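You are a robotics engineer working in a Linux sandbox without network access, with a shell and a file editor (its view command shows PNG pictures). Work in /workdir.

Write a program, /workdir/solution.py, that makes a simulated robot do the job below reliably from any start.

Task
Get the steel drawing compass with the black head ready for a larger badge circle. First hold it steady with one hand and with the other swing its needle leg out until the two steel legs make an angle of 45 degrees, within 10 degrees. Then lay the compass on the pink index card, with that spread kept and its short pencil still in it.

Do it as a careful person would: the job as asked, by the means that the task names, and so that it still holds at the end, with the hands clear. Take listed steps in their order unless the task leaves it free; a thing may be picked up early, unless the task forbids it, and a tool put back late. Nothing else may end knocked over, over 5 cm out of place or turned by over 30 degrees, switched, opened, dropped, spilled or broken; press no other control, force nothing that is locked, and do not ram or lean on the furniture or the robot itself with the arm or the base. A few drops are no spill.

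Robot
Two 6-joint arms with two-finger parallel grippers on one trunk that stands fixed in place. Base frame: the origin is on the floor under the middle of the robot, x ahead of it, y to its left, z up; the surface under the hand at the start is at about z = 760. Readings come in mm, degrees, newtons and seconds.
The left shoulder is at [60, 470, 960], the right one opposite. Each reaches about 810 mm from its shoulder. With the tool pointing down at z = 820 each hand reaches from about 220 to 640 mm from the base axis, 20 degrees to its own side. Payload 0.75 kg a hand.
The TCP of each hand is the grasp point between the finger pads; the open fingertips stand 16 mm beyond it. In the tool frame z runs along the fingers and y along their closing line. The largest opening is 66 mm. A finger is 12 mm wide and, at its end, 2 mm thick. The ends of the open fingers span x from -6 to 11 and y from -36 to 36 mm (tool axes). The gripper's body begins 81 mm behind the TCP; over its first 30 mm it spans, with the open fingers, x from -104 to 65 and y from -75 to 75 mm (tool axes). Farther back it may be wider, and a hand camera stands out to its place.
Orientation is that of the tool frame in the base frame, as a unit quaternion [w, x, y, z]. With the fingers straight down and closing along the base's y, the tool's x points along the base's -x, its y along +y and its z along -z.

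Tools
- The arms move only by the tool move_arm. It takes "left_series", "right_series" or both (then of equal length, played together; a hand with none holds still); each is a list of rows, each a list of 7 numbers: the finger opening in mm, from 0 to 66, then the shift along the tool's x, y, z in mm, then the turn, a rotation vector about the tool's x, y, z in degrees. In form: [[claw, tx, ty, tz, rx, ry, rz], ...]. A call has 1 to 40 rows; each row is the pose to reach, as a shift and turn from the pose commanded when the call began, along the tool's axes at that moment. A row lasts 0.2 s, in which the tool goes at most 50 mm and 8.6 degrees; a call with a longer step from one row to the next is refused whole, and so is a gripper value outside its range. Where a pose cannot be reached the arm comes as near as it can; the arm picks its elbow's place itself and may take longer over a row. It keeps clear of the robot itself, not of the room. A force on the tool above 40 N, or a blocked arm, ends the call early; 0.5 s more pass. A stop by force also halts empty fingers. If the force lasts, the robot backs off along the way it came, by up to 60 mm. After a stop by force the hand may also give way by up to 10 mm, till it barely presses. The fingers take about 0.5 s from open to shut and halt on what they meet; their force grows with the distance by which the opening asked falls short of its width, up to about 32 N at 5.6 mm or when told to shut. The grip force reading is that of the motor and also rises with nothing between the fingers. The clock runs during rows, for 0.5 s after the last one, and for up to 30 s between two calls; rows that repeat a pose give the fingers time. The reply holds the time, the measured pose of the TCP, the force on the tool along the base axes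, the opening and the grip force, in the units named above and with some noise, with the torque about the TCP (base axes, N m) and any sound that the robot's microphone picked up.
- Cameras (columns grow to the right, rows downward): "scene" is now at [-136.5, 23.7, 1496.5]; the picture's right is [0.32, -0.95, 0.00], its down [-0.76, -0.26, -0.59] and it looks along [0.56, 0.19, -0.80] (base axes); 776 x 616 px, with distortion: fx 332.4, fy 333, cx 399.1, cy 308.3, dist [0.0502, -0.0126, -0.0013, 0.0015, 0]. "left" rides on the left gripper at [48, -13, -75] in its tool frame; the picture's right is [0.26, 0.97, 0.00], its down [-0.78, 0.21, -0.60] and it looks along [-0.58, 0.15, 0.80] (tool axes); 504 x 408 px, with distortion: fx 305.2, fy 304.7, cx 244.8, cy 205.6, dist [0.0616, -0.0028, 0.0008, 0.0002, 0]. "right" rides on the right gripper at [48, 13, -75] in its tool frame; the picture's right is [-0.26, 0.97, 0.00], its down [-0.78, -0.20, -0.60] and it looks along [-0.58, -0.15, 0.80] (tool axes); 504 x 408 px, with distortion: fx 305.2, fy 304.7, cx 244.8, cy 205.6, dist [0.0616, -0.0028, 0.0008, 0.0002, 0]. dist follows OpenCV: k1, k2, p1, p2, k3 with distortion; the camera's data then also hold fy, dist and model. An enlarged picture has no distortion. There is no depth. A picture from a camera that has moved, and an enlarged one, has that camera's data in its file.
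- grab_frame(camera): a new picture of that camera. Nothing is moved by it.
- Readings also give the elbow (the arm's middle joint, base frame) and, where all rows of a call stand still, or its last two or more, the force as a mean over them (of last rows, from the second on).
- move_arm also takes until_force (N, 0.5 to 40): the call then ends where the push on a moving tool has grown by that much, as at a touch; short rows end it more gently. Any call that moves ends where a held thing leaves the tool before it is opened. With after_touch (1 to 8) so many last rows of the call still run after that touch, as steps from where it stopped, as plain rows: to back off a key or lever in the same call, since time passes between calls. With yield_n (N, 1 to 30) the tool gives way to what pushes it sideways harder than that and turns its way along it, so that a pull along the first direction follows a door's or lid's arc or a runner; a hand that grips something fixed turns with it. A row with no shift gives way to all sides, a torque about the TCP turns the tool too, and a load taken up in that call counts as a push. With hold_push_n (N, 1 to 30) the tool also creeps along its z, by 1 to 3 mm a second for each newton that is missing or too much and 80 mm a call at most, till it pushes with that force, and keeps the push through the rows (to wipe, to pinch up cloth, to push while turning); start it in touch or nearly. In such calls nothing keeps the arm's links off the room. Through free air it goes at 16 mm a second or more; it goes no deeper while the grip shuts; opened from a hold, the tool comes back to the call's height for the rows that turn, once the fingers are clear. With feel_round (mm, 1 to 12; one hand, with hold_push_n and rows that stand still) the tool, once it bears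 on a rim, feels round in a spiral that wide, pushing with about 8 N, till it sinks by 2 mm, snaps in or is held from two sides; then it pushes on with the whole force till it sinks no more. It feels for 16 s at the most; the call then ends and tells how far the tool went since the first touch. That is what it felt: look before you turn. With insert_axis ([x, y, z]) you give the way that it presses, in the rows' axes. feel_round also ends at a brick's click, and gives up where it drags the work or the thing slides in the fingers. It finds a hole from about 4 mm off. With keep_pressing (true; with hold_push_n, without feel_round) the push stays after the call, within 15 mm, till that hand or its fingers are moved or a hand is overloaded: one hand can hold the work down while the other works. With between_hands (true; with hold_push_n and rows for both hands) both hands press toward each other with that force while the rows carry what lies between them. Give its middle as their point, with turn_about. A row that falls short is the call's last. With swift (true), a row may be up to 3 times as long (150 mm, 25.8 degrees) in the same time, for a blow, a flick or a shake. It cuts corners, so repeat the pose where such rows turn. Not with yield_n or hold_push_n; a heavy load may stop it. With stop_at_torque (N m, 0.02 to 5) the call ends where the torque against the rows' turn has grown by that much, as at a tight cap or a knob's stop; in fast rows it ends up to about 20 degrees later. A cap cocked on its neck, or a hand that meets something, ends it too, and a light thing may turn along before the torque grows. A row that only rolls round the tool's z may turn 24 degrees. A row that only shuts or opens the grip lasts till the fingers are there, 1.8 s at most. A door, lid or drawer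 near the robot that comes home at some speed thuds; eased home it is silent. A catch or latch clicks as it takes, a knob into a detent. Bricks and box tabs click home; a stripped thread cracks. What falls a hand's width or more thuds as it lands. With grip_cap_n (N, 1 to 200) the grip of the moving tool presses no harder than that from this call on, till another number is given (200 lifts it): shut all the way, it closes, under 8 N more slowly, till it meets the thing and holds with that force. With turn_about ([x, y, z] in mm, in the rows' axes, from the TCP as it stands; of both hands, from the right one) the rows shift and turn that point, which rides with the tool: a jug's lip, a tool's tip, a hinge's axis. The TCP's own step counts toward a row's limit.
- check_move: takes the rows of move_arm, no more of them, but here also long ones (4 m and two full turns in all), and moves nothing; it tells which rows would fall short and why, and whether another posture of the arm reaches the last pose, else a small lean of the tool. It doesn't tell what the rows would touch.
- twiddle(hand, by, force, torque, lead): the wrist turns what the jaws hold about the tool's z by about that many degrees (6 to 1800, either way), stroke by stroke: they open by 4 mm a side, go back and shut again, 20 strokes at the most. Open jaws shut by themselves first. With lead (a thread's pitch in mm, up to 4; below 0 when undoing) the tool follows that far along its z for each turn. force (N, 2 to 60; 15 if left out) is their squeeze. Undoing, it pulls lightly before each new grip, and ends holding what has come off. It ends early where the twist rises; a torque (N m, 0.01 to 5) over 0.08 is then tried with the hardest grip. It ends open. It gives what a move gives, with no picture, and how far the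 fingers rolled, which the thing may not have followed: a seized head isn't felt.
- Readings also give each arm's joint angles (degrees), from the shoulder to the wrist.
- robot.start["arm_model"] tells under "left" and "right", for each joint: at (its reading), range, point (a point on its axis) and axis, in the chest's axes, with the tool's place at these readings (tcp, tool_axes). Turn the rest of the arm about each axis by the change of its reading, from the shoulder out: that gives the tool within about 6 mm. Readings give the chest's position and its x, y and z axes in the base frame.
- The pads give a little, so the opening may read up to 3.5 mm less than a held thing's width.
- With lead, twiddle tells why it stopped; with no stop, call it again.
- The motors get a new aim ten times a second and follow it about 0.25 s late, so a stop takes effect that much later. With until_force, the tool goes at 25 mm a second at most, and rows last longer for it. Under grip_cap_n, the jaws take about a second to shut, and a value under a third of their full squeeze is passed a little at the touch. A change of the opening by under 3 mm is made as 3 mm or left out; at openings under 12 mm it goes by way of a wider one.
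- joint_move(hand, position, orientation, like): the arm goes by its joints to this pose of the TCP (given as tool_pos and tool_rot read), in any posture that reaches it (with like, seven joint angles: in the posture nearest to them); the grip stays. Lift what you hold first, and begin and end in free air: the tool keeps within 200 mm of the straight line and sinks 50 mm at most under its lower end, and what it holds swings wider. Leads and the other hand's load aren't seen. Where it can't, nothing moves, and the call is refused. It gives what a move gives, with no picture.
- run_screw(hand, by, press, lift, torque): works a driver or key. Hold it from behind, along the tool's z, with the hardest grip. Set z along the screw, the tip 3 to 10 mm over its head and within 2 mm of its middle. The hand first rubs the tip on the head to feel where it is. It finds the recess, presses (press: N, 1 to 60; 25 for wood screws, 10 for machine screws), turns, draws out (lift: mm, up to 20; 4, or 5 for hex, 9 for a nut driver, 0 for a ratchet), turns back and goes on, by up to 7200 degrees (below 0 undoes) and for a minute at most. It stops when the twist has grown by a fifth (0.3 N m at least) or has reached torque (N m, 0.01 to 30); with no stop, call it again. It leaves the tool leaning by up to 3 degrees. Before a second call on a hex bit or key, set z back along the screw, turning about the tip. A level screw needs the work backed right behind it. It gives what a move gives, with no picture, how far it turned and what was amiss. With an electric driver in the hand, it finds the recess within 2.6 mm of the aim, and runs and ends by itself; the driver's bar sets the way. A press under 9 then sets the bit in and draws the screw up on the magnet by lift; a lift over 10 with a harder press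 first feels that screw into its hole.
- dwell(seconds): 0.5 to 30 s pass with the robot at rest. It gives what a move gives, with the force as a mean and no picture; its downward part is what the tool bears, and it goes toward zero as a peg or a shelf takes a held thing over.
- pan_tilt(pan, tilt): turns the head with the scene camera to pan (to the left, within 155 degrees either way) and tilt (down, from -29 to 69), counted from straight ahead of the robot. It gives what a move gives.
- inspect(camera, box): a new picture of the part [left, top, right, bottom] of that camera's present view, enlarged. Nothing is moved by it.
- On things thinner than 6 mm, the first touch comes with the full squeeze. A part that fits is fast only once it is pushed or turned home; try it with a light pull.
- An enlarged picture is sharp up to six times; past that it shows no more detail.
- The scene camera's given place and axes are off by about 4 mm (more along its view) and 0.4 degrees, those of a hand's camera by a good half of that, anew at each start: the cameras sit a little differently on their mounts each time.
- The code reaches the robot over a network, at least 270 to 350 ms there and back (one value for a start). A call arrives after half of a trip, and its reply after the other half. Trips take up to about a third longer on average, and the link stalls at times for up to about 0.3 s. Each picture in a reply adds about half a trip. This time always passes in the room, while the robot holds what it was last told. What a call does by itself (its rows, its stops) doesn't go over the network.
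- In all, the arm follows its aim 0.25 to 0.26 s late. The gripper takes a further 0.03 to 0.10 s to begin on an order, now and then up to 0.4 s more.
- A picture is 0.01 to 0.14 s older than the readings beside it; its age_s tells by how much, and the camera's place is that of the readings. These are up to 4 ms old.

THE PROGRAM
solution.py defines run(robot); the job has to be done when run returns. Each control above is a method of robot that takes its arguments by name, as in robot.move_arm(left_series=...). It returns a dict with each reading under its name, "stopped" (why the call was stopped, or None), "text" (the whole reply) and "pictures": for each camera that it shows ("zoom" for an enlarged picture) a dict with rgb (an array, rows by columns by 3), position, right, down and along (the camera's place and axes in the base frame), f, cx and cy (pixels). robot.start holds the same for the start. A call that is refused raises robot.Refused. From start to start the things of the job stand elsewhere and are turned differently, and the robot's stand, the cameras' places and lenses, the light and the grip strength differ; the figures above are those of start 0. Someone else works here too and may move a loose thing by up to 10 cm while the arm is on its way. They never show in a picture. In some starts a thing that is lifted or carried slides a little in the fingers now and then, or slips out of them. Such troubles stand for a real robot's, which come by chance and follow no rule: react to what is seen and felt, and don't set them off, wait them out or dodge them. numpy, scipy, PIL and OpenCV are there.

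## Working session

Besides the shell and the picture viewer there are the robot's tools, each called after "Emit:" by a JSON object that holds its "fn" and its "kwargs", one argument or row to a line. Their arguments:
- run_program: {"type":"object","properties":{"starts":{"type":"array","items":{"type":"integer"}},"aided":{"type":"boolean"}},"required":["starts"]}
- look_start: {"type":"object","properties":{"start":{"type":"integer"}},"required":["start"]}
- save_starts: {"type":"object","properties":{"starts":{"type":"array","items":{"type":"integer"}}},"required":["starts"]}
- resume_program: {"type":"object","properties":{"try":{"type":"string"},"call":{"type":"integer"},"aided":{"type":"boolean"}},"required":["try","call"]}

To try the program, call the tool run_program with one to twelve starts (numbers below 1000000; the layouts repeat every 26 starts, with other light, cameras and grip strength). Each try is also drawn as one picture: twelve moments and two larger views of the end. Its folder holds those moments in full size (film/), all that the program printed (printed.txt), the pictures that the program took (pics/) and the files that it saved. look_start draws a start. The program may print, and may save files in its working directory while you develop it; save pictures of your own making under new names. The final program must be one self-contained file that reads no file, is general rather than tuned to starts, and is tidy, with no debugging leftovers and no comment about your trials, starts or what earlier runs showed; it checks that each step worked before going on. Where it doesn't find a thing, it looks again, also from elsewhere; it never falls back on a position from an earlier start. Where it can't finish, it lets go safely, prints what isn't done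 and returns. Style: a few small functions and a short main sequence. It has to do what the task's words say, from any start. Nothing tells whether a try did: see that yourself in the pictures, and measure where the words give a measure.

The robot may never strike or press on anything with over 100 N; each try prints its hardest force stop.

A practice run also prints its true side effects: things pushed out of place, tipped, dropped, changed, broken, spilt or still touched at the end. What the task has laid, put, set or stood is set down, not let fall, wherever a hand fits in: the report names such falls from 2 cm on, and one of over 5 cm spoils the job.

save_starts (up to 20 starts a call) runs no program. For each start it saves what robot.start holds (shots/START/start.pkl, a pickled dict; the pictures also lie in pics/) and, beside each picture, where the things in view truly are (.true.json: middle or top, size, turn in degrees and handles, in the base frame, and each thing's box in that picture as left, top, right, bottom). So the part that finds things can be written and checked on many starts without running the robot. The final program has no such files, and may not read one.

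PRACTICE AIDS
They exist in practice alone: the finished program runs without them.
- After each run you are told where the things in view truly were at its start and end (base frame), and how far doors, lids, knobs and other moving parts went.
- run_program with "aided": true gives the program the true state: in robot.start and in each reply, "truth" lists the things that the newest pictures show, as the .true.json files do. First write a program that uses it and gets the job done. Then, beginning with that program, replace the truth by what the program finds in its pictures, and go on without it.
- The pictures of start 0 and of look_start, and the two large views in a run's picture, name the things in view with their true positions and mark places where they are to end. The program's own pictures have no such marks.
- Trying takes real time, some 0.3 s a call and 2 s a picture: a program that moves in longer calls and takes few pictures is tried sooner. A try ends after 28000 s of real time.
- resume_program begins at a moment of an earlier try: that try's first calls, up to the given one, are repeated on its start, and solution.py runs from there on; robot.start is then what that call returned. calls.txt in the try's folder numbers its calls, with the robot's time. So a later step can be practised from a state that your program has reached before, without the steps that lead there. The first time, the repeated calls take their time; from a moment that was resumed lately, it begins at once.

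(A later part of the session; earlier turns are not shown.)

```bash
cd /workdir && cat main.py | sed -n 1,420p
```

```text
"""Spread the steel drawing compass with two hands, then lay it on the pink index card.

One hand holds the compass by its head a little above the desk. The other lowers a finger between
the legs and swings the needle leg out by closing its gripper. Units: mm and degrees, base frame.
"""
from collections import namedtuple
from itertools import product

import cv2
import numpy as np
from numpy.linalg import norm
from scipy.ndimage import gaussian_filter1d
from scipy.spatial.transform import Rotation

UP = np.array([0.0, 0.0, 1.0])
DESK_Z = 760.0
TARGET_SPREAD = 45.0
HOVER, CARRY = 80.0, 30.0
HOLD_LEAN = 30.0
HEAD_OPENING = 30.0
SEAT = np.array([3.8, 0.0, 13.0])  # the hinge in the tool frame when the fingers leave the legs free to swing
CARD_HALF = np.array([63.5, 38.0])
SEARCH_AREA = np.array([500.0, 0.0, DESK_Z]), (380, 900)
REST_PLACES = (380.0, 385.0, 980.0), (300.0, 150.0, 980.0)
ATTEMPTS = 8

# The compass lies in its own x-y plane: hinge at the origin, legs along x, needle leg towards y.
# A part is a tapered bar from (x, y, half width) to (x, y, half width), round unless it has a
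# half height. Its side tells which leg it swings with.
Part = namedtuple("Part", "side start end half_height capped", defaults=(0.0, False))
DRAWN_SPREAD = 20.0
PARTS = {
    "needle leg": Part(1, (10, 4.2, 2.3), (66, 13.9, 1.8)),
    "needle": Part(1, (66, 13.9, 1.8), (76, 15.7, 1.1)),
    "pencil leg": Part(-1, (10, -4.7, 2.4), (55, -12.7, 2.3)),
    "pencil": Part(-1, (15.7, -23.8, 4), (64, -20.6, 4), capped=True),
    "nut": Part(-1, (67.5, -27, 5.3), (67.8, -30.4, 5.2)),
    "head": Part(0, (-3.5, 0, 7.8), (9, 0, 8), 4.0),
    "shoulder": Part(0, (-9.5, 0, 3.4), (-3.5, 0, 7.8), 4.0),
    "stem": Part(0, (-25.5, 0, 1.7), (-12, 0, 1.7), capped=True),
}
EXTREMES = [(0, -27, 0), (0, -3, 8), (1, 81, 16), (-1, 86, -20), (-1, 67, -32), (-1, 14, -27)]
PUSH_POINT = (1, 56.7, 12.2)
MIDDLE = np.array([28.0, -7.0, 0.0])
PIVOT_HEIGHT = 5.0

# The robot: link lengths, two edges of a shut finger and the gripper's corners (tool frame).
UPPER_ARM, FOREARM, HAND = 306.0, 300.0, 200.0
FINGER_EDGES = np.array([[[-2.7, 0.5, 16], [-13.4, 3.4, -14]], [[6.7, 3, 16], [12.9, 15.8, -14]]])
GRIPPER_CORNERS = np.array([(-104, -20, -92), (-104, 20, -92), *product((-22, 5), (-48, 48), (-20,))])
PLATFORM_X, PLATFORM_Z = 200.0, 835.0


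class Setback(Exception):
    """A step did not work; the hands are cleared and the desk is looked at again."""


# ---------------------------------------------------------------- geometry

def turn(degrees):
    return cv2.Rodrigues(np.radians(np.asarray(degrees, float)))[0]


def turn_of(axes):
    return Rotation.from_matrix(axes).as_rotvec(degrees=True)


def unit(vectors):
    return vectors / norm(vectors, axis=-1, keepdims=True)


def wrap(angle):
    return (angle + 180) % 360 - 180


def bearing(vector):
    return np.degrees(np.arctan2(vector[1], vector[0]))


def swung(side, x, y, spread):
    """A point of the drawn compass at another spread."""
    return turn(UP * side * (spread - DRAWN_SPREAD) / 2) @ [x, y, 0]


class Pose(namedtuple("Pose", "position yaw lean")):
    """A hand that points down, its camera side towards yaw, leaning back from there by lean."""

    @property
    def axes(self):
        return turn(UP * self.yaw) @ turn([0, -self.lean, 0]) * [1, -1, -1]

    def raised(self, height):
        return self._replace(position=self.position + height * UP)


class Compass(namedtuple("Compass", "pivot axes spread")):
    @property
    def heading(self):
        return bearing(self.axes[:, 0])

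    @property
    def middle(self):
        return self.pivot + self.axes @ MIDDLE

    @property
    def needle_side(self):
        return np.sign(self.axes[2, 2])

    def placed(self, pivot, heading):
        """The same compass lying level at another place."""
        return Compass(np.asarray(pivot, float), turn(UP * heading) * [1, self.needle_side, self.needle_side],
                       self.spread)

    def is_spread(self, within):
        return abs(self.spread - TARGET_SPREAD) <= within

    def span_on(self, card):
        """Least and greatest coordinates of the compass along the card's sides."""
        points = np.array([self.pivot + self.axes @ swung(*point, self.spread) for point in EXTREMES])
        points = ((points - card.centre) @ turn(UP * card.yaw))[:, :2]
        return points.min(axis=0), points.max(axis=0)

    def overhang(self, card):
        return (np.abs(self.span_on(card)) - CARD_HALF).max()


class Grasp(namedtuple("Grasp", "twist lean seat")):
    """The hand's yaw from the compass's heading, its lean, and the hinge's place in the tool frame."""

    def pose_for(self, compass):
        pose = Pose(None, compass.heading + self.twist, self.lean)
        return pose._replace(position=compass.pivot - pose.axes @ self.seat)


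Card = namedtuple("Card", "centre yaw")
Desk = namedtuple("Desk", "compass card free_spots")


# ---------------------------------------------------------------- pictures

def project(picture, points):
    offset = points - picture["position"]
    depth = np.maximum(offset @ picture["along"], 1.0)
    x, y = offset @ picture["right"] / depth, offset @ picture["down"] / depth
    k1, k2, p1, p2, k3 = picture.get("dist", np.zeros(5))
    r = np.minimum(x * x + y * y, 3.0)
    bulge = 1 + r * (k1 + r * (k2 + r * k3))
    u = x * bulge + 2 * p1 * x * y + p2 * (r + 2 * x * x)
    v = y * bulge + 2 * p2 * x * y + p1 * (r + 2 * y * y)
    return np.stack([picture["cx"] + picture["f"] * u, picture["cy"] + picture.get("fy", picture["f"]) * v], -1)


def sample(picture, image, points):
    pixels = project(picture, points).astype(np.float32)
    return cv2.remap(image, pixels, None, cv2.INTER_LINEAR, borderValue=np.nan)


def top_view(picture, image, centre, half, scale):
    """The image on a level grid round centre, and that grid."""
    x, y = (np.arange(-(h // scale), h // scale + 1) * scale for h in half)
    grid = centre + np.stack(np.broadcast_arrays(x, y[:, None], 0.0), -1)
    return np.nan_to_num(sample(picture, image, grid)), grid


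def channels(picture):
    return cv2.split(cv2.GaussianBlur(picture["rgb"].astype(np.float32), (0, 0), 0.7))


def warmth(picture):
    """High on wood and card, low on steel, black plastic and the fingers; and the red channel."""
    red, green, blue = channels(picture)
    return red - np.minimum(green, blue), red


def tint(picture):
    """Warmth without the shadows."""
    warm, red = warmth(picture)
    return np.maximum(warm, 0) / (red + 20)


def pink_or_wood(picture):
    """1 where the picture is pink, -1 where it shows wood, 0 elsewhere."""
    red, green, blue = channels(picture)
    reddish = (red - green > 0.14 * red) & (red - green > 12)
    bluish = blue - green > -0.08 * (red - green)
    return np.float32(reddish & bluish & (green > 0.48 * red) & (blue < red)) - (reddish & ~bluish)


def best_matches(view, grid, stencils, count=1, penalty=0.0):
    """Yield the grid point, stencil index and score of the best matches that lie apart."""
    best, which = np.full(view.shape, -np.inf), np.zeros(view.shape, int)
    for index, stencil in enumerate(stencils):
        score = cv2.filter2D(view, -1, stencil, borderType=cv2.BORDER_CONSTANT) - penalty
        which[score > best] = index
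        best = np.maximum(best, score)
    for _ in range(count):
        cell = np.unravel_index(best.argmax(), best.shape)
        yield grid[cell], which[cell], best[cell]
        best[norm(grid - grid[cell], axis=-1) < 50] = -np.inf


def silhouette(polygons, scale):
    size = int(90 / scale)
    mask = np.zeros((2 * size + 1, 2 * size + 1), np.uint8)
    for corners in polygons:
        cv2.fillConvexPoly(mask, np.int32((corners[:, :2] / scale + size) * 16), 255, cv2.LINE_AA, 4)
    return mask.astype(np.float32) / 255


def find_edges(picture, image, points, normals, reach):
    """Along each normal: the offset of the image's sharpest rise, its height, and whether it is in view."""
    offsets = np.arange(-reach - 1.0, reach + 1.01, 0.2)
    profiles = sample(picture, image, points[:, None] + offsets[:, None] * normals[:, None])
    in_view = np.isfinite(profiles[:, np.abs(offsets) < 0.9]).all(axis=1)
    rises = gaussian_filter1d(np.nan_to_num(profiles[:, 6:] - profiles[:, :-6]), 1.0, axis=1)
    offsets = offsets[3:-3]
    best = np.argmax(rises * np.exp(-0.35 * (offsets / reach) ** 2), axis=1)
    peak = np.maximum(rises, 1e-6) ** 2 * (np.abs(offsets - offsets[best, None]) < 0.7)
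    return peak @ offsets / peak.sum(axis=1), rises[np.arange(len(best)), best], in_view


def robust_step(slopes, offsets, weights, drift, sigmas, scale):
    """A least-squares step that discounts outliers and keeps the drift from the first guess small."""
    step = np.zeros(len(sigmas))
    for _ in range(4):
        weighted = slopes.T * weights / (1 + ((offsets - slopes @ step) / scale) ** 2) / 0.6 ** 2
        step = np.linalg.solve(weighted @ slopes + np.diag(sigmas ** -2), weighted @ offsets - drift / sigmas ** 2)
    return step


def camera_shift(picture, position, axes, opening):
    """How far a hand camera sits from its given place, told by the fingers' outline; None if unclear."""
    warm, red = warmth(picture)
    background = np.maximum(warm / np.percentile(warm, 75) - 0.15, red / np.percentile(red, 75) - 0.65)
    background = np.clip(background / 0.35, 0, 1).astype(np.float32)
    points, normals = [], []
    for side in (1, -1):
        edges = position + (FINGER_EDGES + [0, opening / 2, 0]) * [1, side, 1] @ axes.T
        for tip, root in edges:
            normal = unit(np.cross(root - tip, tip - picture["position"]))
            points += list(np.linspace(tip, root, 15)[1:])
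            normals += [normal * np.sign(normal @ (tip + root - 2 * edges.mean(axis=(0, 1))))] * 14
    points, normals, shift = np.array(points), np.array(normals), np.zeros(3)
    for reach in (7, 5, 3, 2, 1, 1):
        offsets, rises, in_view = find_edges(picture, background, points + shift, normals, reach)
        weights = np.clip(2 * rises, 0, 1) ** 2 * in_view
        shift += robust_step(normals, offsets, weights, shift, np.full(3, 3.0), reach / 3)
    return -axes.T @ shift if np.mean((weights > 0.25) & (np.abs(offsets) < 0.5)) > 0.7 else None


# ---------------------------------------------------------------- the compass and the card in pictures

def bars(compass):
    """Yield each part's name, shape, two ends and the direction across it."""
    for name, part in PARTS.items():
        start, end = (compass.pivot + compass.axes @ swung(part.side, x, y, compass.spread)
                      for x, y, _ in (part.start, part.end))
        yield name, part, start, end, np.cross(compass.axes[:, 2], unit(end - start))


def outline(compass, eye):
    """Points on the compass's outline as seen from eye, their outward normals and their parts' names."""
    up, points, normals, names = compass.axes[:, 2], [], [], []
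    for name, part, start, end, across in bars(compass):
        share = np.linspace(0.1, 0.9, 3 + int(norm(end - start) / 3))[:, None]
        core, flare = start + share * (end - start), part.end[2] - part.start[2]
        width = part.start[2] + share * flare
        boxy = part.half_height > 0
        edges = [(core + boxy * width * out, end - start + flare * out, out, width * (not boxy), part.half_height)
                 for out in (across, -across)]
        if part.capped:
            rim = start + np.linspace(-0.4, 0.4, 4)[:, None] * part.start[2] * across
            edges.append((rim, across, start - end, 0, 0.9 * part.start[2]))
        for line, tangent, outward, radius, height in edges:
            normal = unit(np.cross(tangent, line - eye))
            normal *= np.sign(normal @ outward)[:, None]
            points += list(line + radius * normal + height * np.sign(normal @ up)[:, None] * up)
            normals += list(normal)
            names += [name] * len(line)
    return np.array(points), np.array(normals), np.array(names)


def compass_stencil(compass, scale):
    shape = silhouette([np.array([start + part.start[2] * across, end + part.end[2] * across,
                                  end - part.end[2] * across, start - part.start[2] * across]) - compass.middle
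                        for _, part, start, end, across in bars(compass)], scale)
    shape = cv2.GaussianBlur(shape / shape.sum(), (0, 0), 0.8 / scale)
    return shape - cv2.GaussianBlur(shape, (0, 0), 6 / scale)


def match_compass(picture, shapes, centre, half, scale, count=1):
    """The likeliest places of any of the shapes, as thin colourless things, with their middle near centre."""
    view, grid = top_view(picture, tint(picture), centre, np.add(half, 70), scale)
    disc = cv2.getStructuringElement(cv2.MORPH_ELLIPSE, (int(12 / scale) * 2 + 1,) * 2)
    ground = cv2.morphologyEx(view, cv2.MORPH_CLOSE, disc)
    too_far = (np.abs(grid - centre)[..., :2] > half).any(axis=-1)
    stencils = (compass_stencil(shape, scale) for shape in shapes)
    matches = best_matches((ground - view) / np.maximum(ground, 0.15), grid, stencils, count, too_far)
    return [shapes[index]._replace(pivot=point - shapes[index].axes @ MIDDLE) for point, index, _ in matches]


def fit_compass(picture, guess, height_doubt):
    """Pull the guess onto the picture's edges. Also gives the share of each part's outline that fits."""
    image, compass = tint(picture), guess
    sigmas = np.array([20, 20, height_doubt, 3, 3, 20, 20, 0.5])
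    glare = 0.0  # how much wider the bright parts look than they are
    for reach in (3, 3, 2.4, 2, 1.4, 1.4, 1, 1, 1, 1):
        points, normals, names = outline(compass, picture["position"])
        sides = np.array([PARTS[name].side for name in names])
        points += glare * np.abs(sides)[:, None] * normals
        offsets, rises, in_view = find_edges(picture, image, points, normals, reach)
        if in_view.sum() < 30:
            return guess, dict.fromkeys(PARTS, 0.0)
        ground = np.percentile(np.nan_to_num(sample(picture, image, (points + 3 * normals)[None, in_view])), 70)
        weights = np.clip(rises / (0.35 * max(ground, 0.1)), 0, 1) ** 2 * in_view
        levers = np.radians(np.cross(points - compass.pivot, normals))
        slopes = np.column_stack([normals, levers, levers @ compass.axes[:, 2] * sides / 2, np.abs(sides)])
        drift = np.r_[compass.pivot - guess.pivot, turn_of(compass.axes @ guess.axes.T),
                      compass.spread - guess.spread, glare]
        step = robust_step(slopes, offsets, weights, drift, sigmas, reach / 2.5)
        compass = Compass(compass.pivot + step[:3], turn(step[3:6]) @ compass.axes, compass.spread + step[6])
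        glare += step[7]
    fits = (weights > 0.25) & (np.abs(offsets) < 0.7)
    return compass, {name: fits[names == name].sum() / max(in_view[names == name].sum(), 4) for name in PARTS}


def find_compass(picture, guess, within, spread_within=0, height_doubt=5):
    """The compass, with its pencil, near the guess; None if the picture does not show it there."""
    shapes = [Compass(guess.pivot, turn(UP * yaw) @ guess.axes, guess.spread + change)
              for yaw in range(-20, 21, 4) for change in range(-spread_within, spread_within + 1, 4)]
    match, = match_compass(picture, shapes, guess.middle, (within, within), 1.0)
    compass, fits = fit_compass(picture, match, height_doubt)
    shares = [fits[name] for name in ("needle leg", "pencil leg", "pencil")]
    return compass if min(shares) > 0.3 and np.mean(shares) > 0.6 else None


def card_stencil(yaw, scale):
    corners = np.array([(1, 1), (1, -1), (-1, -1), (-1, 1)])
    face, rimmed = (silhouette([corners * half @ turn(UP * yaw)[:2, :2].T], scale)
                    for half in (CARD_HALF - scale / 2, CARD_HALF + 10))
    return (2 * face - rimmed) / face.sum()


def find_card(picture, centre, half, least):
    """The card, as a pink oblong with wood round it, if it scores at least that much; else None."""
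    colours, yaws = pink_or_wood(picture), np.arange(0, 180, 10)
    for scale in (3.0, 1.0):
        view, grid = top_view(picture, colours, centre, np.add(half, 90), scale)
        remoteness = norm(grid - centre, axis=-1) * 1e-4
        (centre, index, score), = best_matches(view, grid, (card_stencil(yaw, scale) for yaw in yaws), 1, remoteness)
        card, half, yaws = Card(centre, yaws[index]), (10, 10), yaws[index] + np.arange(-9, 10, 1.5)
    pink = (top_view(picture, colours, centre, (90, 90), 1.0)[0] > 0) * np.maximum(card_stencil(card.yaw, 1.0), 0)
    return card if min(score, pink.sum()) >= least else None


def free_spots(picture, compass):
    """Places with bare desk all round, nearest to the compass first."""
    view, grid = top_view(picture, pink_or_wood(picture), compass.middle, (400, 400), 3.0)
    distance = norm(grid - compass.middle, axis=-1)
    bare = cv2.medianBlur(np.uint8((view < 0) | (view == 0) & (distance < 65)), 3)
    roomy = 3.0 * cv2.distanceTransform(np.pad(bare, 1), cv2.DIST_L2, 5)[1:-1, 1:-1] > 65
    return sorted(grid[::7, ::7][roomy[::7, ::7]], key=lambda spot: norm(spot - compass.middle))


# ---------------------------------------------------------------- an arm

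class Arm:
    """Moves one hand to measured poses despite joint friction, and keeps track of what it holds."""

    def __init__(self, robot, name):
        self.robot, self.name = robot, name
        self.side = 1 if name == "left" else -1
        self.shoulder = np.array([60.0, 470.0 * self.side, 960.0])
        self.lag = np.zeros((3, 6))  # how far each joint trails its aim when rising [1] and falling [-1]
        self.caution = 0.0  # extra slack asked of new plans once a goal has turned out to be out of reach
        self.opening, self.camera_shift, self.desk_z = 66.0, np.zeros(3), DESK_Z
        self.load = self.grasp = self.origin = self.other = None
        self.read(robot.start)
        self.aim = self.joints
        self.calibrated(robot.start["pictures"][name])

    def read(self, reply):
        position = np.array(reply[self.name + "_tool_pos"], float)
        self.axes = Rotation.from_quat(np.roll(reply[self.name + "_tool_rot"], -1)).as_matrix()
        self.pose = Pose(position, bearing(self.axes[:, 1]) + 90, np.degrees(np.arcsin(self.axes[2, 0])))
        self.joints = self.joints_at(position, self.axes)
        self.width, self.angles = reply[self.name + "_gripper_width"], reply[self.name + "_joint angles"]

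    def joints_at(self, position, axes):
        wrist = position - HAND * axes[:, 2] - self.shoulder
        elbow = np.arccos(np.clip((wrist @ wrist - UPPER_ARM ** 2 - FOREARM ** 2) / (2 * UPPER_ARM * FOREARM), -1, 1))
        rise = np.arctan2(FOREARM * np.sin(elbow), UPPER_ARM + FOREARM * np.cos(elbow))
        waist, shoulder, elbow = bearing(wrist), np.degrees(np.arccos(unit(wrist)[2]) - rise), np.degrees(elbow)
        forearm = turn(UP * waist) @ turn([0, shoulder + elbow, 0])
        return np.r_[waist, shoulder, elbow, Rotation.from_matrix(forearm.T @ axes).as_euler("ZYZ", degrees=True)]

    def tool_at(self, joints):
        upper_arm = turn(UP * joints[0]) @ turn([0, joints[1], 0])
        forearm = upper_arm @ turn([0, joints[2], 0])
        axes = forearm @ Rotation.from_euler("ZYZ", joints[3:], degrees=True).as_matrix()
        return self.shoulder + (UPPER_ARM * upper_arm + FOREARM * forearm + HAND * axes)[:, 2], axes

    def route(self, start, goal):
        """Poses from start to goal, on an arc round the shoulder."""
        ends = []
        for position, yaw, lean in (start, goal):
            offset = position - self.shoulder
            ends.append([norm(offset[:2]), offset[2], bearing(offset), yaw - bearing(offset), lean])
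        change = np.subtract(ends[1], ends[0])
        change[2:] = wrap(change[2:])
        count = int(norm(change / [28, 28, 3, 6, 6])) + 1
        return [Pose(self.shoulder + turn(UP * waist) @ [radius, 0, height], waist + roll, lean)
                for radius, height, waist, roll, lean in np.linspace(ends[0], ends[0] + change, count + 1)[1:]]

    def slack(self, pose):
        """The least room, in mm or degrees, to the arm's reach, its wrist's stops and the robot's platform."""
        axes = pose.axes
        stretch = UPPER_ARM + FOREARM - 20 - norm(pose.position - HAND * axes[:, 2] - self.shoulder)
        corners = pose.position + GRIPPER_CORNERS @ axes.T
        room = min(stretch, np.maximum(corners[:, 0] - PLATFORM_X, corners[:, 2] - PLATFORM_Z).min())
```

```bash
cd /workdir && cat main.py | sed -n 420,830p; cat dbg.py; cat ed.py; cat lg.sh
```

```text
        room = min(stretch, np.maximum(corners[:, 0] - PLATFORM_X, corners[:, 2] - PLATFORM_Z).min())
        if room < 0:
            return room
        *_, twist, bend, roll = self.joints_at(pose.position, axes)
        return min(room, 165 - abs(twist), 4 * (bend - 5), 4 * (123 - bend), 173 - abs(roll))

    def effort(self, goal):
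        """The way to the goal and the wrist's roll on it, as one number."""
        roll = self.joints_at(goal.position, goal.axes)[5] - self.joints[5]
        return norm(goal.position - self.pose.position) + 2 * abs(roll)

    def reaches(self, goal):
        """Whether the direct route to the goal is open."""
        route = self.route(self.pose, goal)
        wrist = [self.joints_at(pose.position, pose.axes)[3:] for pose in [self.pose] + route]
        return self.slack(goal) > 0 and np.abs(np.diff(wrist, axis=0)).max() < 90 and min(map(self.slack, route)) > -4

    def play(self, aims):
        """Send joint aims as rows of move_arm."""
        path = [self.aim]
        for aim in aims:
            (here, here_axes), (there, there_axes) = self.tool_at(path[-1]), self.tool_at(aim)
            count = int(max(norm(there - here) / 40, norm(turn_of(here_axes.T @ there_axes)) / 7.5)) + 1
            path += list(np.linspace(path[-1], aim, count + 1)[1:])
        for first in range(1, len(path), 23):
            here, here_axes = self.tool_at(self.aim)
            rows = [np.r_[self.opening, (there - here) @ here_axes, turn_of(here_axes.T @ there_axes)].tolist()
                    for there, there_axes in map(self.tool_at, path[first:first + 23])]
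            reply = self.robot.move_arm(**{self.name + "_series": rows})
            self.read(reply)
            self.aim = path[first + len(rows) - 1]
            if reply["stopped"] or "out of reach" in reply["text"]:
                self.aim = self.joints
                self.jump(self.pose.position, self.axes)
                raise Setback(f"the {self.name} hand stopped short: {reply['stopped'] or 'out of reach'}")

    def jump(self, position, axes):
        """Go by the joints, which also makes the commanded pose known exactly."""
        orientation = np.roll(Rotation.from_matrix(axes).as_quat(), 1)
        self.read(self.robot.joint_move(hand=self.name, position=position.tolist(),
                                        orientation=orientation.tolist(), like=list(self.angles)))
        self.aim = self.joints_at(position, axes)

    def follow(self, poses):
        """Pass through the poses, aiming each joint beyond its goal by its lag."""
        joints, ways, aims = self.joints, np.zeros(6, int), []
        for pose in poses:
            goal = self.joints_at(pose.position, pose.axes)
            moves = np.abs(goal - joints) > 0.07
            ways = np.where(moves, np.sign(goal - joints), ways).astype(int)
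            joints = np.where(moves, goal, joints)
            aims.append(np.where(ways, joints + self.lag[ways, range(6)], self.aim))
        self.play(aims)
        self.lag[ways, range(6)] = np.clip(self.aim - self.joints, -5, 5)

    def go(self, pose, within):
        if not self.reaches(pose):
            self.caution += 15
            raise Setback(f"the {self.name} hand can't get there")
        for _ in range(5):
            self.follow(self.route(self.pose, pose))
            if norm(self.pose.position - pose.position) < within:
                break

    def travel(self, pose, within=4):
        """Like go, but turns round nearer to the shoulder if the wrist's stop lies in the way."""
        if self.slack(pose) > 0 and not self.reaches(pose):
            spot = np.array([400, 240 * self.side, max(pose.position[2], self.pose.position[2])])
            self.go(Pose(spot, bearing(self.shoulder - spot), pose.lean), 20)
        self.go(pose, within)

    def grip(self, opening):
        self.opening = float(opening)
        self.play([self.aim])

    def touch_down(self, pose, doubt):
        """Sink towards the pose in small steps until the desk holds the fingertips back, then ease the press."""
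        self.follow(self.route(self.pose, pose.raised(doubt)))
        start, lag = self.pose, self.aim - self.joints_at(self.pose.position, pose.axes)
        for depth in np.arange(2, 2 * doubt + 16, 2):
            before = self.pose.position[2]
            self.play([self.joints_at(start.position - depth * UP, pose.axes) + lag])
            if self.pose.position[2] > max(before - 1, start.position[2] - depth + 3):
                self.desk_z = self.pose.position[2] - 15.5
                self.play([self.joints_at(start.position - (depth - 8) * UP, pose.axes) + lag])
                return
        raise Setback("no desk under the fingers")

    def rise(self, height):
        self.follow(self.route(self.pose, self.pose.raised(height)))

    def park(self, place=REST_PLACES[0]):
        position = np.multiply(place, [1, self.side, 1])
        pose = Pose(position, bearing(self.shoulder - position), 0.0)
        if norm(self.pose.position - pose.position) > 30:
            if self.pose.position[2] < DESK_Z + 120:
                self.rise(DESK_Z + 130 - self.pose.position[2])
            self.opening = 66.0
            self.follow(self.route(self.pose, pose))
            self.jump(pose.position, pose.axes)

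    def calibrated(self, picture):
        shift = camera_shift(picture, self.pose.position, self.axes, self.width) if self.width > 60 else None
        if shift is not None:
            self.camera_shift = shift
        return dict(picture, position=picture["position"] + self.axes @ self.camera_shift)

    def look(self):
        self.read(self.robot.dwell(seconds=0.5))
        return self.calibrated(self.robot.grab_frame(camera=self.name)["pictures"][self.name])

    def sight_from(self, pose, opening, guess, within):
        """The compass as this hand's camera and readings place it, seen from the pose or from higher up."""
        self.opening = opening
        for height in (0, 20):
            self.travel(pose.raised(height))
            compass = find_compass(self.look(), guess, within, height_doubt=within / 3)
            if compass:
                return compass
        raise Setback(f"the {self.name} hand doesn't see the compass where it should be")

    def holds(self):
        return self.opening == 0 and 10 < self.width < 19

    def carried(self):
        return Compass(self.pose.position + self.axes @ self.load.pivot, self.axes @ self.load.axes, self.load.spread)

    def take_on(self, compass):
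        seat = (compass.pivot - self.pose.position) @ self.axes
        self.load = Compass(seat, self.axes.T @ compass.axes, compass.spread)
        self.grasp = Grasp(wrap(self.pose.yaw - compass.heading), self.grasp.lean, seat)

    def overshoot(self):
        """How far the held compass sits ahead of its proper seat."""
        return (self.load.pivot - SEAT) @ self.load.axes[:, 0]

    def check_load(self, spread_within=4):
        """Measure how the compass sits in the fingers."""
        compass = find_compass(self.look(), self.carried(), 10, spread_within, height_doubt=3)
        if compass is None or not self.holds():
            raise Setback(f"the {self.name} hand doesn't hold the compass as it should")
        self.take_on(compass)
        return compass


# ---------------------------------------------------------------- planning

def sweep_pose(compass):
    """The pose and opening from which closing the fingers brings the needle leg to its place."""
    shut_at = TARGET_SPREAD + 14 * np.sign(TARGET_SPREAD - compass.spread)
    now, then = (swung(*PUSH_POINT, spread) for spread in (compass.spread, shut_at))
    pose = Pose(None, compass.heading + 180 + 18 * compass.needle_side, HOLD_LEAN)
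    pose = pose._replace(position=compass.pivot + compass.axes @ then - pose.axes @ [3, 0, 7])
    return pose, min(2 * norm(then - now) + 16, 66)


def meeting_pose(holder, grasp, compass):
    """The nearest pose of the holding hand at which the other hand gets at the needle leg, or None.

    The two arms' readings disagree about where the compass is, so the other hand needs ample slack.
    """
    swinger, poses = holder.other, []
    for x, y, heading in product(range(320, 420, 30), range(-150, 151, 25), range(-100, 101, 5)):
        there = compass.placed([x, y, holder.desk_z + PIVOT_HEIGHT + CARRY], heading)
        pose = grasp.pose_for(there)
        if holder.slack(pose) >= 18 + holder.caution and swinger.slack(sweep_pose(there)[0]) >= 60 + swinger.caution:
            poses.append(pose)
    return min(poses, key=holder.effort, default=None)


def layings(holder, grasp, compass, card):
    """Yield the poses that centre the compass on the card, each after its flaw: overhang and want of slack."""
    for heading in np.arange(0, 360, 4) + card.yaw:
        there = compass.placed([*card.centre[:2], holder.desk_z + PIVOT_HEIGHT], heading)
        there = there._replace(pivot=there.pivot - turn(UP * card.yaw) @ [*np.mean(there.span_on(card), axis=0), 0])
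        pose = grasp.pose_for(there)
        slack = holder.slack(pose)
        if slack >= 3:
            yield there.overhang(card) + max(15 - slack, 0) / 2, pose


def laying_flaws(arms, compass, card):
    """For each arm and lean, the least flaw with which it can lay the spread compass on the card."""
    compass = compass._replace(spread=TARGET_SPREAD)
    return {(arm, lean): min((flaw for flaw, _ in layings(arm, Grasp(0, lean, SEAT), compass, card)), default=np.inf)
            for lean, arm in product((HOLD_LEAN, 15.0, 0.0), arms)}


def card_pose(holder, card, leeway):
    """The pose that lays the held compass on the card, unless another grasp does it better by over leeway."""
    compass = holder.carried()
    allowed = min(laying_flaws((holder, holder.other), compass, card).values()) + leeway
    options = [(flaw + holder.effort(pose) / 100, pose)
               for flaw, pose in layings(holder, holder.grasp, compass, card) if flaw <= allowed]
    return min(options, key=lambda option: option[0])[1] if options else None


def ranked_grasps(arms, compass, card):
    """Ways to hold the compass, best first. Rank 2 can finish the job, 1 can swing the leg, 0 can only carry."""
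    flaws, ways = laying_flaws(arms, compass, card), []
    for (arm, lean), flaw in flaws.items():
        grasp, lays = Grasp(0, lean, SEAT), flaw < min(flaws.values()) + 4
        if compass.is_spread(6):
            rank = 2 * lays
        else:
            rank = 1 + lays if lean == HOLD_LEAN and meeting_pose(arm, grasp, compass) else 0
        ways.append((rank, arm, grasp))
    return sorted(ways, key=lambda way: -way[0])


def choose_grasp(arms, desk):
    """The best arm and grasp that get at the compass: square on, or askew where the wrist needs that."""
    ways = ranked_grasps(arms, desk.compass, desk.card)
    for margin, (_, arm, grasp), twist in product((18, 3), ways, (0, 7, -7, 14, -14)):
        pose = grasp._replace(twist=twist).pose_for(desk.compass)
        if min(arm.slack(pose), arm.slack(pose.raised(HOVER))) >= margin + arm.caution:
            return arm, grasp._replace(twist=twist)
    raise Setback("the compass lies out of reach")


def relay_pose(holder, desk, card):
    """A pose that lays the compass on bare desk so that a new grasp can go on from there."""
    compass = holder.carried()
    ways = [(arm, grasp) for rank, arm, grasp in ranked_grasps((holder, holder.other), compass, card) if rank]
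    spots = [spot for spot in desk.free_spots if norm((spot - card.centre)[:2]) > 120]
    for (arm, grasp), spot, change in product(ways, spots, sorted(range(-165, 181, 15), key=abs)):
        there = compass.placed([0, 0, 0], compass.heading + change)
        there = there._replace(pivot=[*spot[:2], holder.desk_z + PIVOT_HEIGHT] - there.middle)
        pose = holder.grasp.pose_for(there)
        if holder.slack(pose) >= 20 and arm.slack(grasp.pose_for(there)) >= 40:
            return pose
    return holder.origin


# ---------------------------------------------------------------- the steps of the job

def scene(robot):
    return robot.grab_frame(camera="scene")["pictures"]["scene"]


def spot_compass(robot, picture, card):
    """Search the scene picture for the compass, on the card and all over, and confirm it in an enlarged one."""
    shapes = [Compass(np.zeros(3), turn(UP * heading) @ turn([flip, 0, 0]), spread)
              for heading, flip, spread in product(range(0, 360, 10), (0, 180), (20, 45))]
    size = np.array([130, 104])
    for centre, half, count in ((card.centre, (50, 50), 1), (*SEARCH_AREA, 6)):
        for guess in match_compass(picture, shapes, centre + PIVOT_HEIGHT * UP, half, 2.0, count):
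            corner = np.clip(project(picture, guess.middle) - size / 2, 0, picture["rgb"].shape[1::-1] - size)
            zoom = robot.inspect(camera="scene", box=np.r_[corner, corner + size].astype(int).tolist())
            compass = find_compass(zoom["pictures"]["zoom"], guess, 10, spread_within=16, height_doubt=1)
            if compass:
                return compass
    return None


def survey(robot, arms):
    """Find the compass and the card, with the hands and the head elsewhere if need be."""
    pan, tilt = robot.start["head pan, tilt"]
    for aside, place in product((0, 30, -30), REST_PLACES):
        clear_hands(robot, arms, place)
        robot.pan_tilt(pan=pan + aside, tilt=tilt)
        picture = scene(robot)
        card = find_card(picture, *SEARCH_AREA, least=0.6)
        compass = card and spot_compass(robot, picture, card)
        if compass:
            return Desk(compass, card, free_spots(picture, compass))
    return None


def pick_up(arms, desk):
    """Take the compass by its head, anew if it sits badly, and lift it. Returns the arm that holds it."""
    arm, grasp = choose_grasp(arms, desk)
    arm.other.park()
    compass = desk.compass
    for height, opening, within in ((HOVER, 66, 40), (CARRY, HEAD_OPENING, 12)):
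        compass = arm.sight_from(grasp.pose_for(compass).raised(height), opening, compass, within)
    pose = grasp.pose_for(compass)
    for allowed in (1.5, 2, np.inf):
        arm.go(pose.raised(CARRY - 8), 2)
        arm.touch_down(pose, 8)
        arm.origin, arm.grasp = arm.pose, grasp
        arm.take_on(compass)
        arm.grip(0)
        compass = arm.check_load()
        if abs(arm.overshoot()) < allowed:
            break
        arm.grip(HEAD_OPENING)
        pose = pose._replace(position=pose.position + arm.overshoot() * compass.axes[:, 0])
    arm.go(arm.origin.raised(CARRY), 5)
    return arm


def sweep(holder, swinger, compass):
    """Lower a finger beside the needle leg and close the gripper in steps until the spread is right."""
    pose, opening = sweep_pose(compass)
    for height, width, within in ((50, 66, 35), (24, opening, 10)):
        compass = swinger.sight_from(pose.raised(height), width, compass, within)._replace(spread=compass.spread)
        pose, _ = sweep_pose(compass)
    swinger.go(pose.raised(20), 2)
    swinger.go(pose, 3)
    way = np.sign(TARGET_SPREAD - compass.spread)
    while way * (TARGET_SPREAD - holder.load.spread) > 2.5 and swinger.opening > 8:
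        swinger.grip(max(swinger.opening - np.clip(abs(TARGET_SPREAD - holder.load.spread), 3.5, 20), 5))
        holder.check_load(spread_within=16)
    swinger.grip(max(opening - 10, swinger.opening))
    swinger.go(pose.raised(35), 8)


def swing_leg(holder):
    """Hold the compass still between the arms and bring its needle leg to the wanted spread."""
    pose = meeting_pose(holder, holder.grasp, holder.carried())
    if pose is None or holder.grasp.lean != HOLD_LEAN:
        return
    holder.travel(pose)
    for _ in range(3):
        compass = holder.check_load(spread_within=12)
        if compass.is_spread(5):
            break
        if abs(holder.overshoot()) > 4:
            raise Setback("the compass has slid in the fingers")
        sweep(holder, holder.other, compass)
    holder.other.park()


def aim_at_card(robot, holder, card):
    """Carry the compass over the card. Returns the pose that lays it there, or None, and the card."""
    seen = None
    for _ in range(6):
        card = seen or find_card(scene(robot), *SEARCH_AREA, least=0.6) or card
        pose = card_pose(holder, card, leeway=10 if seen else 6)
        if pose is None or seen and norm((pose.position - holder.pose.position)[:2]) < 25:
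            return pose, card
        holder.travel(pose.raised(CARRY))
        holder.check_load()
        seen = find_card(holder.look(), np.r_[card.centre[:2], holder.desk_z], (30, 30), least=0.25)
    return None, card


def put_down(holder, pose):
    holder.travel(pose.raised(CARRY), 2)
    holder.touch_down(pose, 14)
    holder.grip(HEAD_OPENING)
    holder.load = None
    holder.rise(CARRY)


def clear_hands(robot, arms, place):
    """Withdraw an empty hand first, then lay a held compass back where it was taken."""
    for arm in sorted(arms, key=Arm.holds):
        try:
            if arm.holds():
                put_down(arm, arm.origin)
            elif arm.opening < HEAD_OPENING:
                arm.grip(HEAD_OPENING)
            arm.park(place)
        except (Setback, robot.Refused) as trouble:
            print("While clearing the hands:", trouble)


def what_is_left(desk):
    if desk is None:
        return "the compass with its pencil and the card were not both found"
    if not desk.compass.is_spread(8):
        return f"the legs stand at {desk.compass.spread:.0f} degrees"
    if desk.compass.overhang(desk.card) > 10:
        return "the compass does not lie on the card"
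    return None


def handle_compass(robot, arms, desk):
    """One hold of the compass: take it, swing its leg, and lay it on the card or where a new hold can go on."""
    holder, pose, card = pick_up(arms, desk), None, desk.card
    held_square = abs(holder.grasp.twist) < 8
    if held_square and not holder.load.is_spread(6):
        swing_leg(holder)
    if held_square and holder.load.is_spread(6):
        pose, card = aim_at_card(robot, holder, card)
    put_down(holder, pose or relay_pose(holder, desk, card))


def run(robot):
    arms = Arm(robot, "left"), Arm(robot, "right")
    arms[0].other, arms[1].other = arms[::-1]
    desk = survey(robot, arms)
    for _ in range(ATTEMPTS):
        if desk is None or not what_is_left(desk):
            break
        try:
            handle_compass(robot, arms, desk)
        except (Setback, robot.Refused) as trouble:
            print("Setback:", trouble)
        desk = survey(robot, arms)
    if what_is_left(desk):
        print("Not done:", what_is_left(desk))
    else:
        print(f"Done: the compass lies on the card, spread to {desk.compass.spread:.0f} degrees.")


# ================= development logging
import pickle as _pk, time as _t
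np.set_printoptions(precision=1,suppress=True,linewidth=220)
_LOG=open('log.txt','w'); _REC=[]; _S=dict(n=0,clock=0,pic=None)
def _log(*a): print(*a,file=_LOG,flush=True)
def _c(c): return None if c is None else f"piv {c.pivot} h {c.heading:.1f} up {np.degrees(c.axes[:2,2])} s {c.spread:.1f}"
def _p(p): return None if p is None else f"{p.position} yaw {wrap(p.yaw):.1f} lean {p.lean:.1f}"
class _Proxy:
    def __init__(s,r): s._r=r; s.start=r.start; s.Refused=r.Refused
    def __getattr__(s,name):
        def call(**k):
            _S['n']+=1
            try: r=getattr(s._r,name)(**k)
            except Exception as e: _log('   EXC',name,e); raise
            _S['clock']=r.get('clock') or _S['clock']
            for c in r.get('pictures') or {}: _S['pic']=f"{_S['n']:03d}_{c}"
            if name in('move_arm','joint_move'):
                h=k.get('hand') or ('left' if 'left_series' in k else 'right')
                odd=[l for l in r['text'].split('\n') if ':' not in l or 'reach' in l or 'sound' in l or 'heard' in l]
                _log(f"    {_S['n']} {r['clock']} {name[0]}{h[0]}",np.array(r[h+'_tool_pos']),'q',np.delete(np.array(r[h+'_joint angles']),2).round().astype(int),'F',np.array(r[h+'_force']).round().astype(int),'w',r[h+'_gripper_width'],r['stopped'] or '',odd or '')
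            for t in r.get('truth') or []:
                if t['name']=='compass needle leg': _S['truth']=t
                if t['name']=='compass needle leg' and name in('grab_frame','inspect'): _log('      TRUTH',t.get('pivot'),t.get('axis'),t.get('now'),t.get('handles'))
            return r
        return call
def _wrap(owner,name,before=None,after=None):
    f=owner[name] if isinstance(owner,dict) else getattr(owner,name)
    def g(*a,**k):
        if before: _log(before(*a,**k))
        r=f(*a,**k)
        if after: _log(after(r,*a,**k))
        return r
    if isinstance(owner,dict): owner[name]=g
    else: setattr(owner,name,g)
_G=globals()
def _fit(r,pic,guess,*a,**k):
    _REC.append((_S['pic'],{k:v for k,v in pic.items() if k!='rgb'},tuple(guess),tuple(r[0]),r[1],_S.get('truth'))); _pk.dump(_REC,open('rec.pkl','wb'))
    return f"  FIT {_S['pic']} {_c(r[0])} | {' '.join('%.2f'%v for v in r[1].values())} | match d {guess.pivot-r[0].pivot}"
_wrap(_G,'fit_compass',after=_fit)
_wrap(_G,'find_compass',after=lambda r,p,g,*a,**k:f"  FIND {'NONE' if r is None else r.pivot-g.pivot} guess {_c(g)}")
_wrap(_G,'find_card',after=lambda r,*a,**k:f"  CARD {_S['pic']} {r}")
_wrap(_G,'camera_shift',after=lambda r,*a,**k:f"  SHIFT {r}")
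for _n in('relay_pose',): _wrap(_G,_n,after=lambda r,*a,_n=_n,**k:f"  {_n} {a[0].name} {_p(r)}")
for _n in('survey','pick_up','swing_leg','sweep','aim_at_card','put_down','clear_hands'): _wrap(_G,_n,before=lambda *a,_n=_n,**k:f"== {_n} call {_S['n']} t {_S['clock']}")
_wrap(Arm,'go',after=lambda r,s,p,*a,**k:f"  go {s.name} {_p(p)} err {s.pose.position-p.position} lag {s.lag[1]} {s.lag[2]}")
_wrap(Arm,'touch_down',after=lambda r,s,p,*a,**k:f"  TOUCH {s.name} {_p(p)} err {s.pose.position-p.position}")
_wrap(Arm,'take_on',after=lambda r,s,*a,**k:f"  SEAT u {s.grasp.seat@Pose(None,0,s.grasp.lean).axes[0]:.1f} v {-s.grasp.seat@Pose(None,0,s.grasp.lean).axes[2]:.1f} y {s.grasp.seat[1]:.1f} w {s.width} twist {s.grasp.twist:.1f} pitch {np.degrees(np.arcsin(s.load.axes[2,0]))-s.grasp.lean:.1f} roll {np.degrees(s.load.axes[1,2]):.1f} s {s.load.spread:.1f}")
_wrap(_G,'what_is_left',after=lambda r,d:f'  LEFT {r} overhang {d and d.compass.overhang(d.card):.1f}' if d else '  LEFT none')
Setback.__init__=lambda s,m:(_log('!! SETBACK',m),Exception.__init__(s,m))[1]
_run=run
def run(robot):
    _run(_Proxy(robot)); _log('END',_S['n'],_S['clock'])
class Ed:
    def __init__(s,f='main.py'): s.f=f; s.s=open(f).read()
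    def rep(s,a,b):
        assert s.s.count(a)==1,(s.s.count(a),a)
        s.s=s.s.replace(a,b)
    def between(s,a,b,new):
        i=s.s.index(a); j=s.s.index(b,i) if b else len(s.s)
        s.s=s.s[:i]+new+s.s[j:]
    def save(s): open(s.f,'w').write(s.s)
#!/bin/bash
# brief log
grep -v "^    [0-9]\|SHIFT\|FIND \[" runs/$1/log.txt | sed 's/ lag \[.*//; s/| match.*//; s/np.float64//' | cut -c1-${2:-170}
```

```bash
cd /workdir && grep -n "CARD\|==\|SETBACK\|relay\|LEFT" runs/022_start7014/log.txt | cut -c1-200; ls runs/022_start7014 runs/022_start7014/pics | head -80
```

```text
3:== survey call 0 t 0
4:== clear_hands call 0 t 0
9:  CARD 006_scene Card(centre=array([ 376., -113.,  760.]), yaw=np.float64(43.0))
14:  LEFT the legs stand at 20 degrees overhang 166.0
15:== pick_up call 8 t 10.6
62:== swing_leg call 42 t 57.9
69:== sweep call 46 t 63.1
108:== aim_at_card call 74 t 100.7
109:  CARD 075_scene Card(centre=array([536., 586., 760.]), yaw=np.float64(78.5))
117:  CARD 082_left Card(centre=array([572. , 587. , 761.5]), yaw=np.float64(150.0))
127:  CARD 090_left None
128:  CARD 091_scene Card(centre=array([ 376., -113.,  760.]), yaw=np.float64(43.0))
129:  relay_pose left [395.5  52.8 780.6] yaw 26.5 lean 30.0
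130:== put_down call 91 t 130.6
159:== survey call 116 t 166.5
160:== clear_hands call 116 t 166.5
164:  CARD 121_scene Card(centre=array([ 376., -112.,  760.]), yaw=np.float64(41.5))
169:  LEFT the compass does not lie on the card overhang 184.8
170:== pick_up call 123 t 175.7
199:== aim_at_card call 143 t 208.8
200:  CARD 144_scene Card(centre=array([ 375., -113.,  760.]), yaw=np.float64(41.5))
208:  CARD 151_right Card(centre=array([ 377. , -119. ,  759.1]), yaw=np.float64(48.5))
209:== put_down call 151 t 217.3
226:== survey call 165 t 232.6
227:== clear_hands call 165 t 232.6
232:  CARD 171_scene Card(centre=array([ 377., -112.,  760.]), yaw=np.float64(43.0))
235:  LEFT the compass does not lie on the card overhang 10.5
236:== pick_up call 172 t 244.1
284:== aim_at_card call 207 t 288.4
285:  CARD 208_scene Card(centre=array([532., 544., 760.]), yaw=np.float64(87.0))
286:  relay_pose right [397.6  19.9 778.7] yaw 16.9 lean 15.0
287:== put_down call 208 t 288.4
308:== survey call 226 t 309.3
309:== clear_hands call 226 t 309.3
314:  CARD 232_scene Card(centre=array([ 377., -108.,  760.]), yaw=np.float64(44.5))
319:  LEFT the compass does not lie on the card overhang 140.2
320:== pick_up call 234 t 320.7
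370:== aim_at_card call 271 t 371.0
371:  CARD 272_scene Card(centre=array([ 374., -108.,  760.]), yaw=np.float64(45.5))
380:  CARD 280_right Card(centre=array([ 379. , -115. ,  759.4]), yaw=np.float64(48.5))
381:== put_down call 280 t 380.4
398:== survey call 294 t 395.8
399:== clear_hands call 294 t 395.8
404:  CARD 300_scene Card(centre=array([ 379., -110.,  760.]), yaw=np.float64(44.5))
407:  LEFT None overhang 1.1
408:  LEFT None overhang 1.1
runs/022_start7014:
calls.txt
film
film.png
log.txt
pics
printed.txt
rec.pkl
solution.py

runs/022_start7014/pics:
000_left.json
000_left.png
000_right.json
000_right.png
000_scene.json
000_scene.png
007_scene.json
007_scene.png
008_zoom.json
008_zoom.png
009_zoom.json
009_zoom.png
018_left.json
018_left.png
021_left.json
021_left.png
034_left.json
034_left.png
050_left.json
050_left.png
056_left.json
056_left.png
061_right.json
061_right.png
065_right.json
065_right.png
073_left.json
073_left.png
076_left.json
076_left.png
080_left.json
080_left.png
086_left.json
086_left.png
091_scene.json
091_scene.png
097_left.json
097_left.png
100_left.json
100_left.png
108_left.json
108_left.png
110_left.json
110_left.png
111_scene.json
111_scene.png
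146_scene.json
146_scene.png
147_zoom.json
147_zoom.png
148_zoom.json
148_zoom.png
153_right.json
153_right.png
156_right.json
156_right.png
168_right.json
168_right.png
172_scene.json
172_scene.png
177_right.json
177_right.png
179_right.json
179_right.png
201_scene.json
201_scene.png
202_zoom.json
202_zoom.png
206_right.json
```

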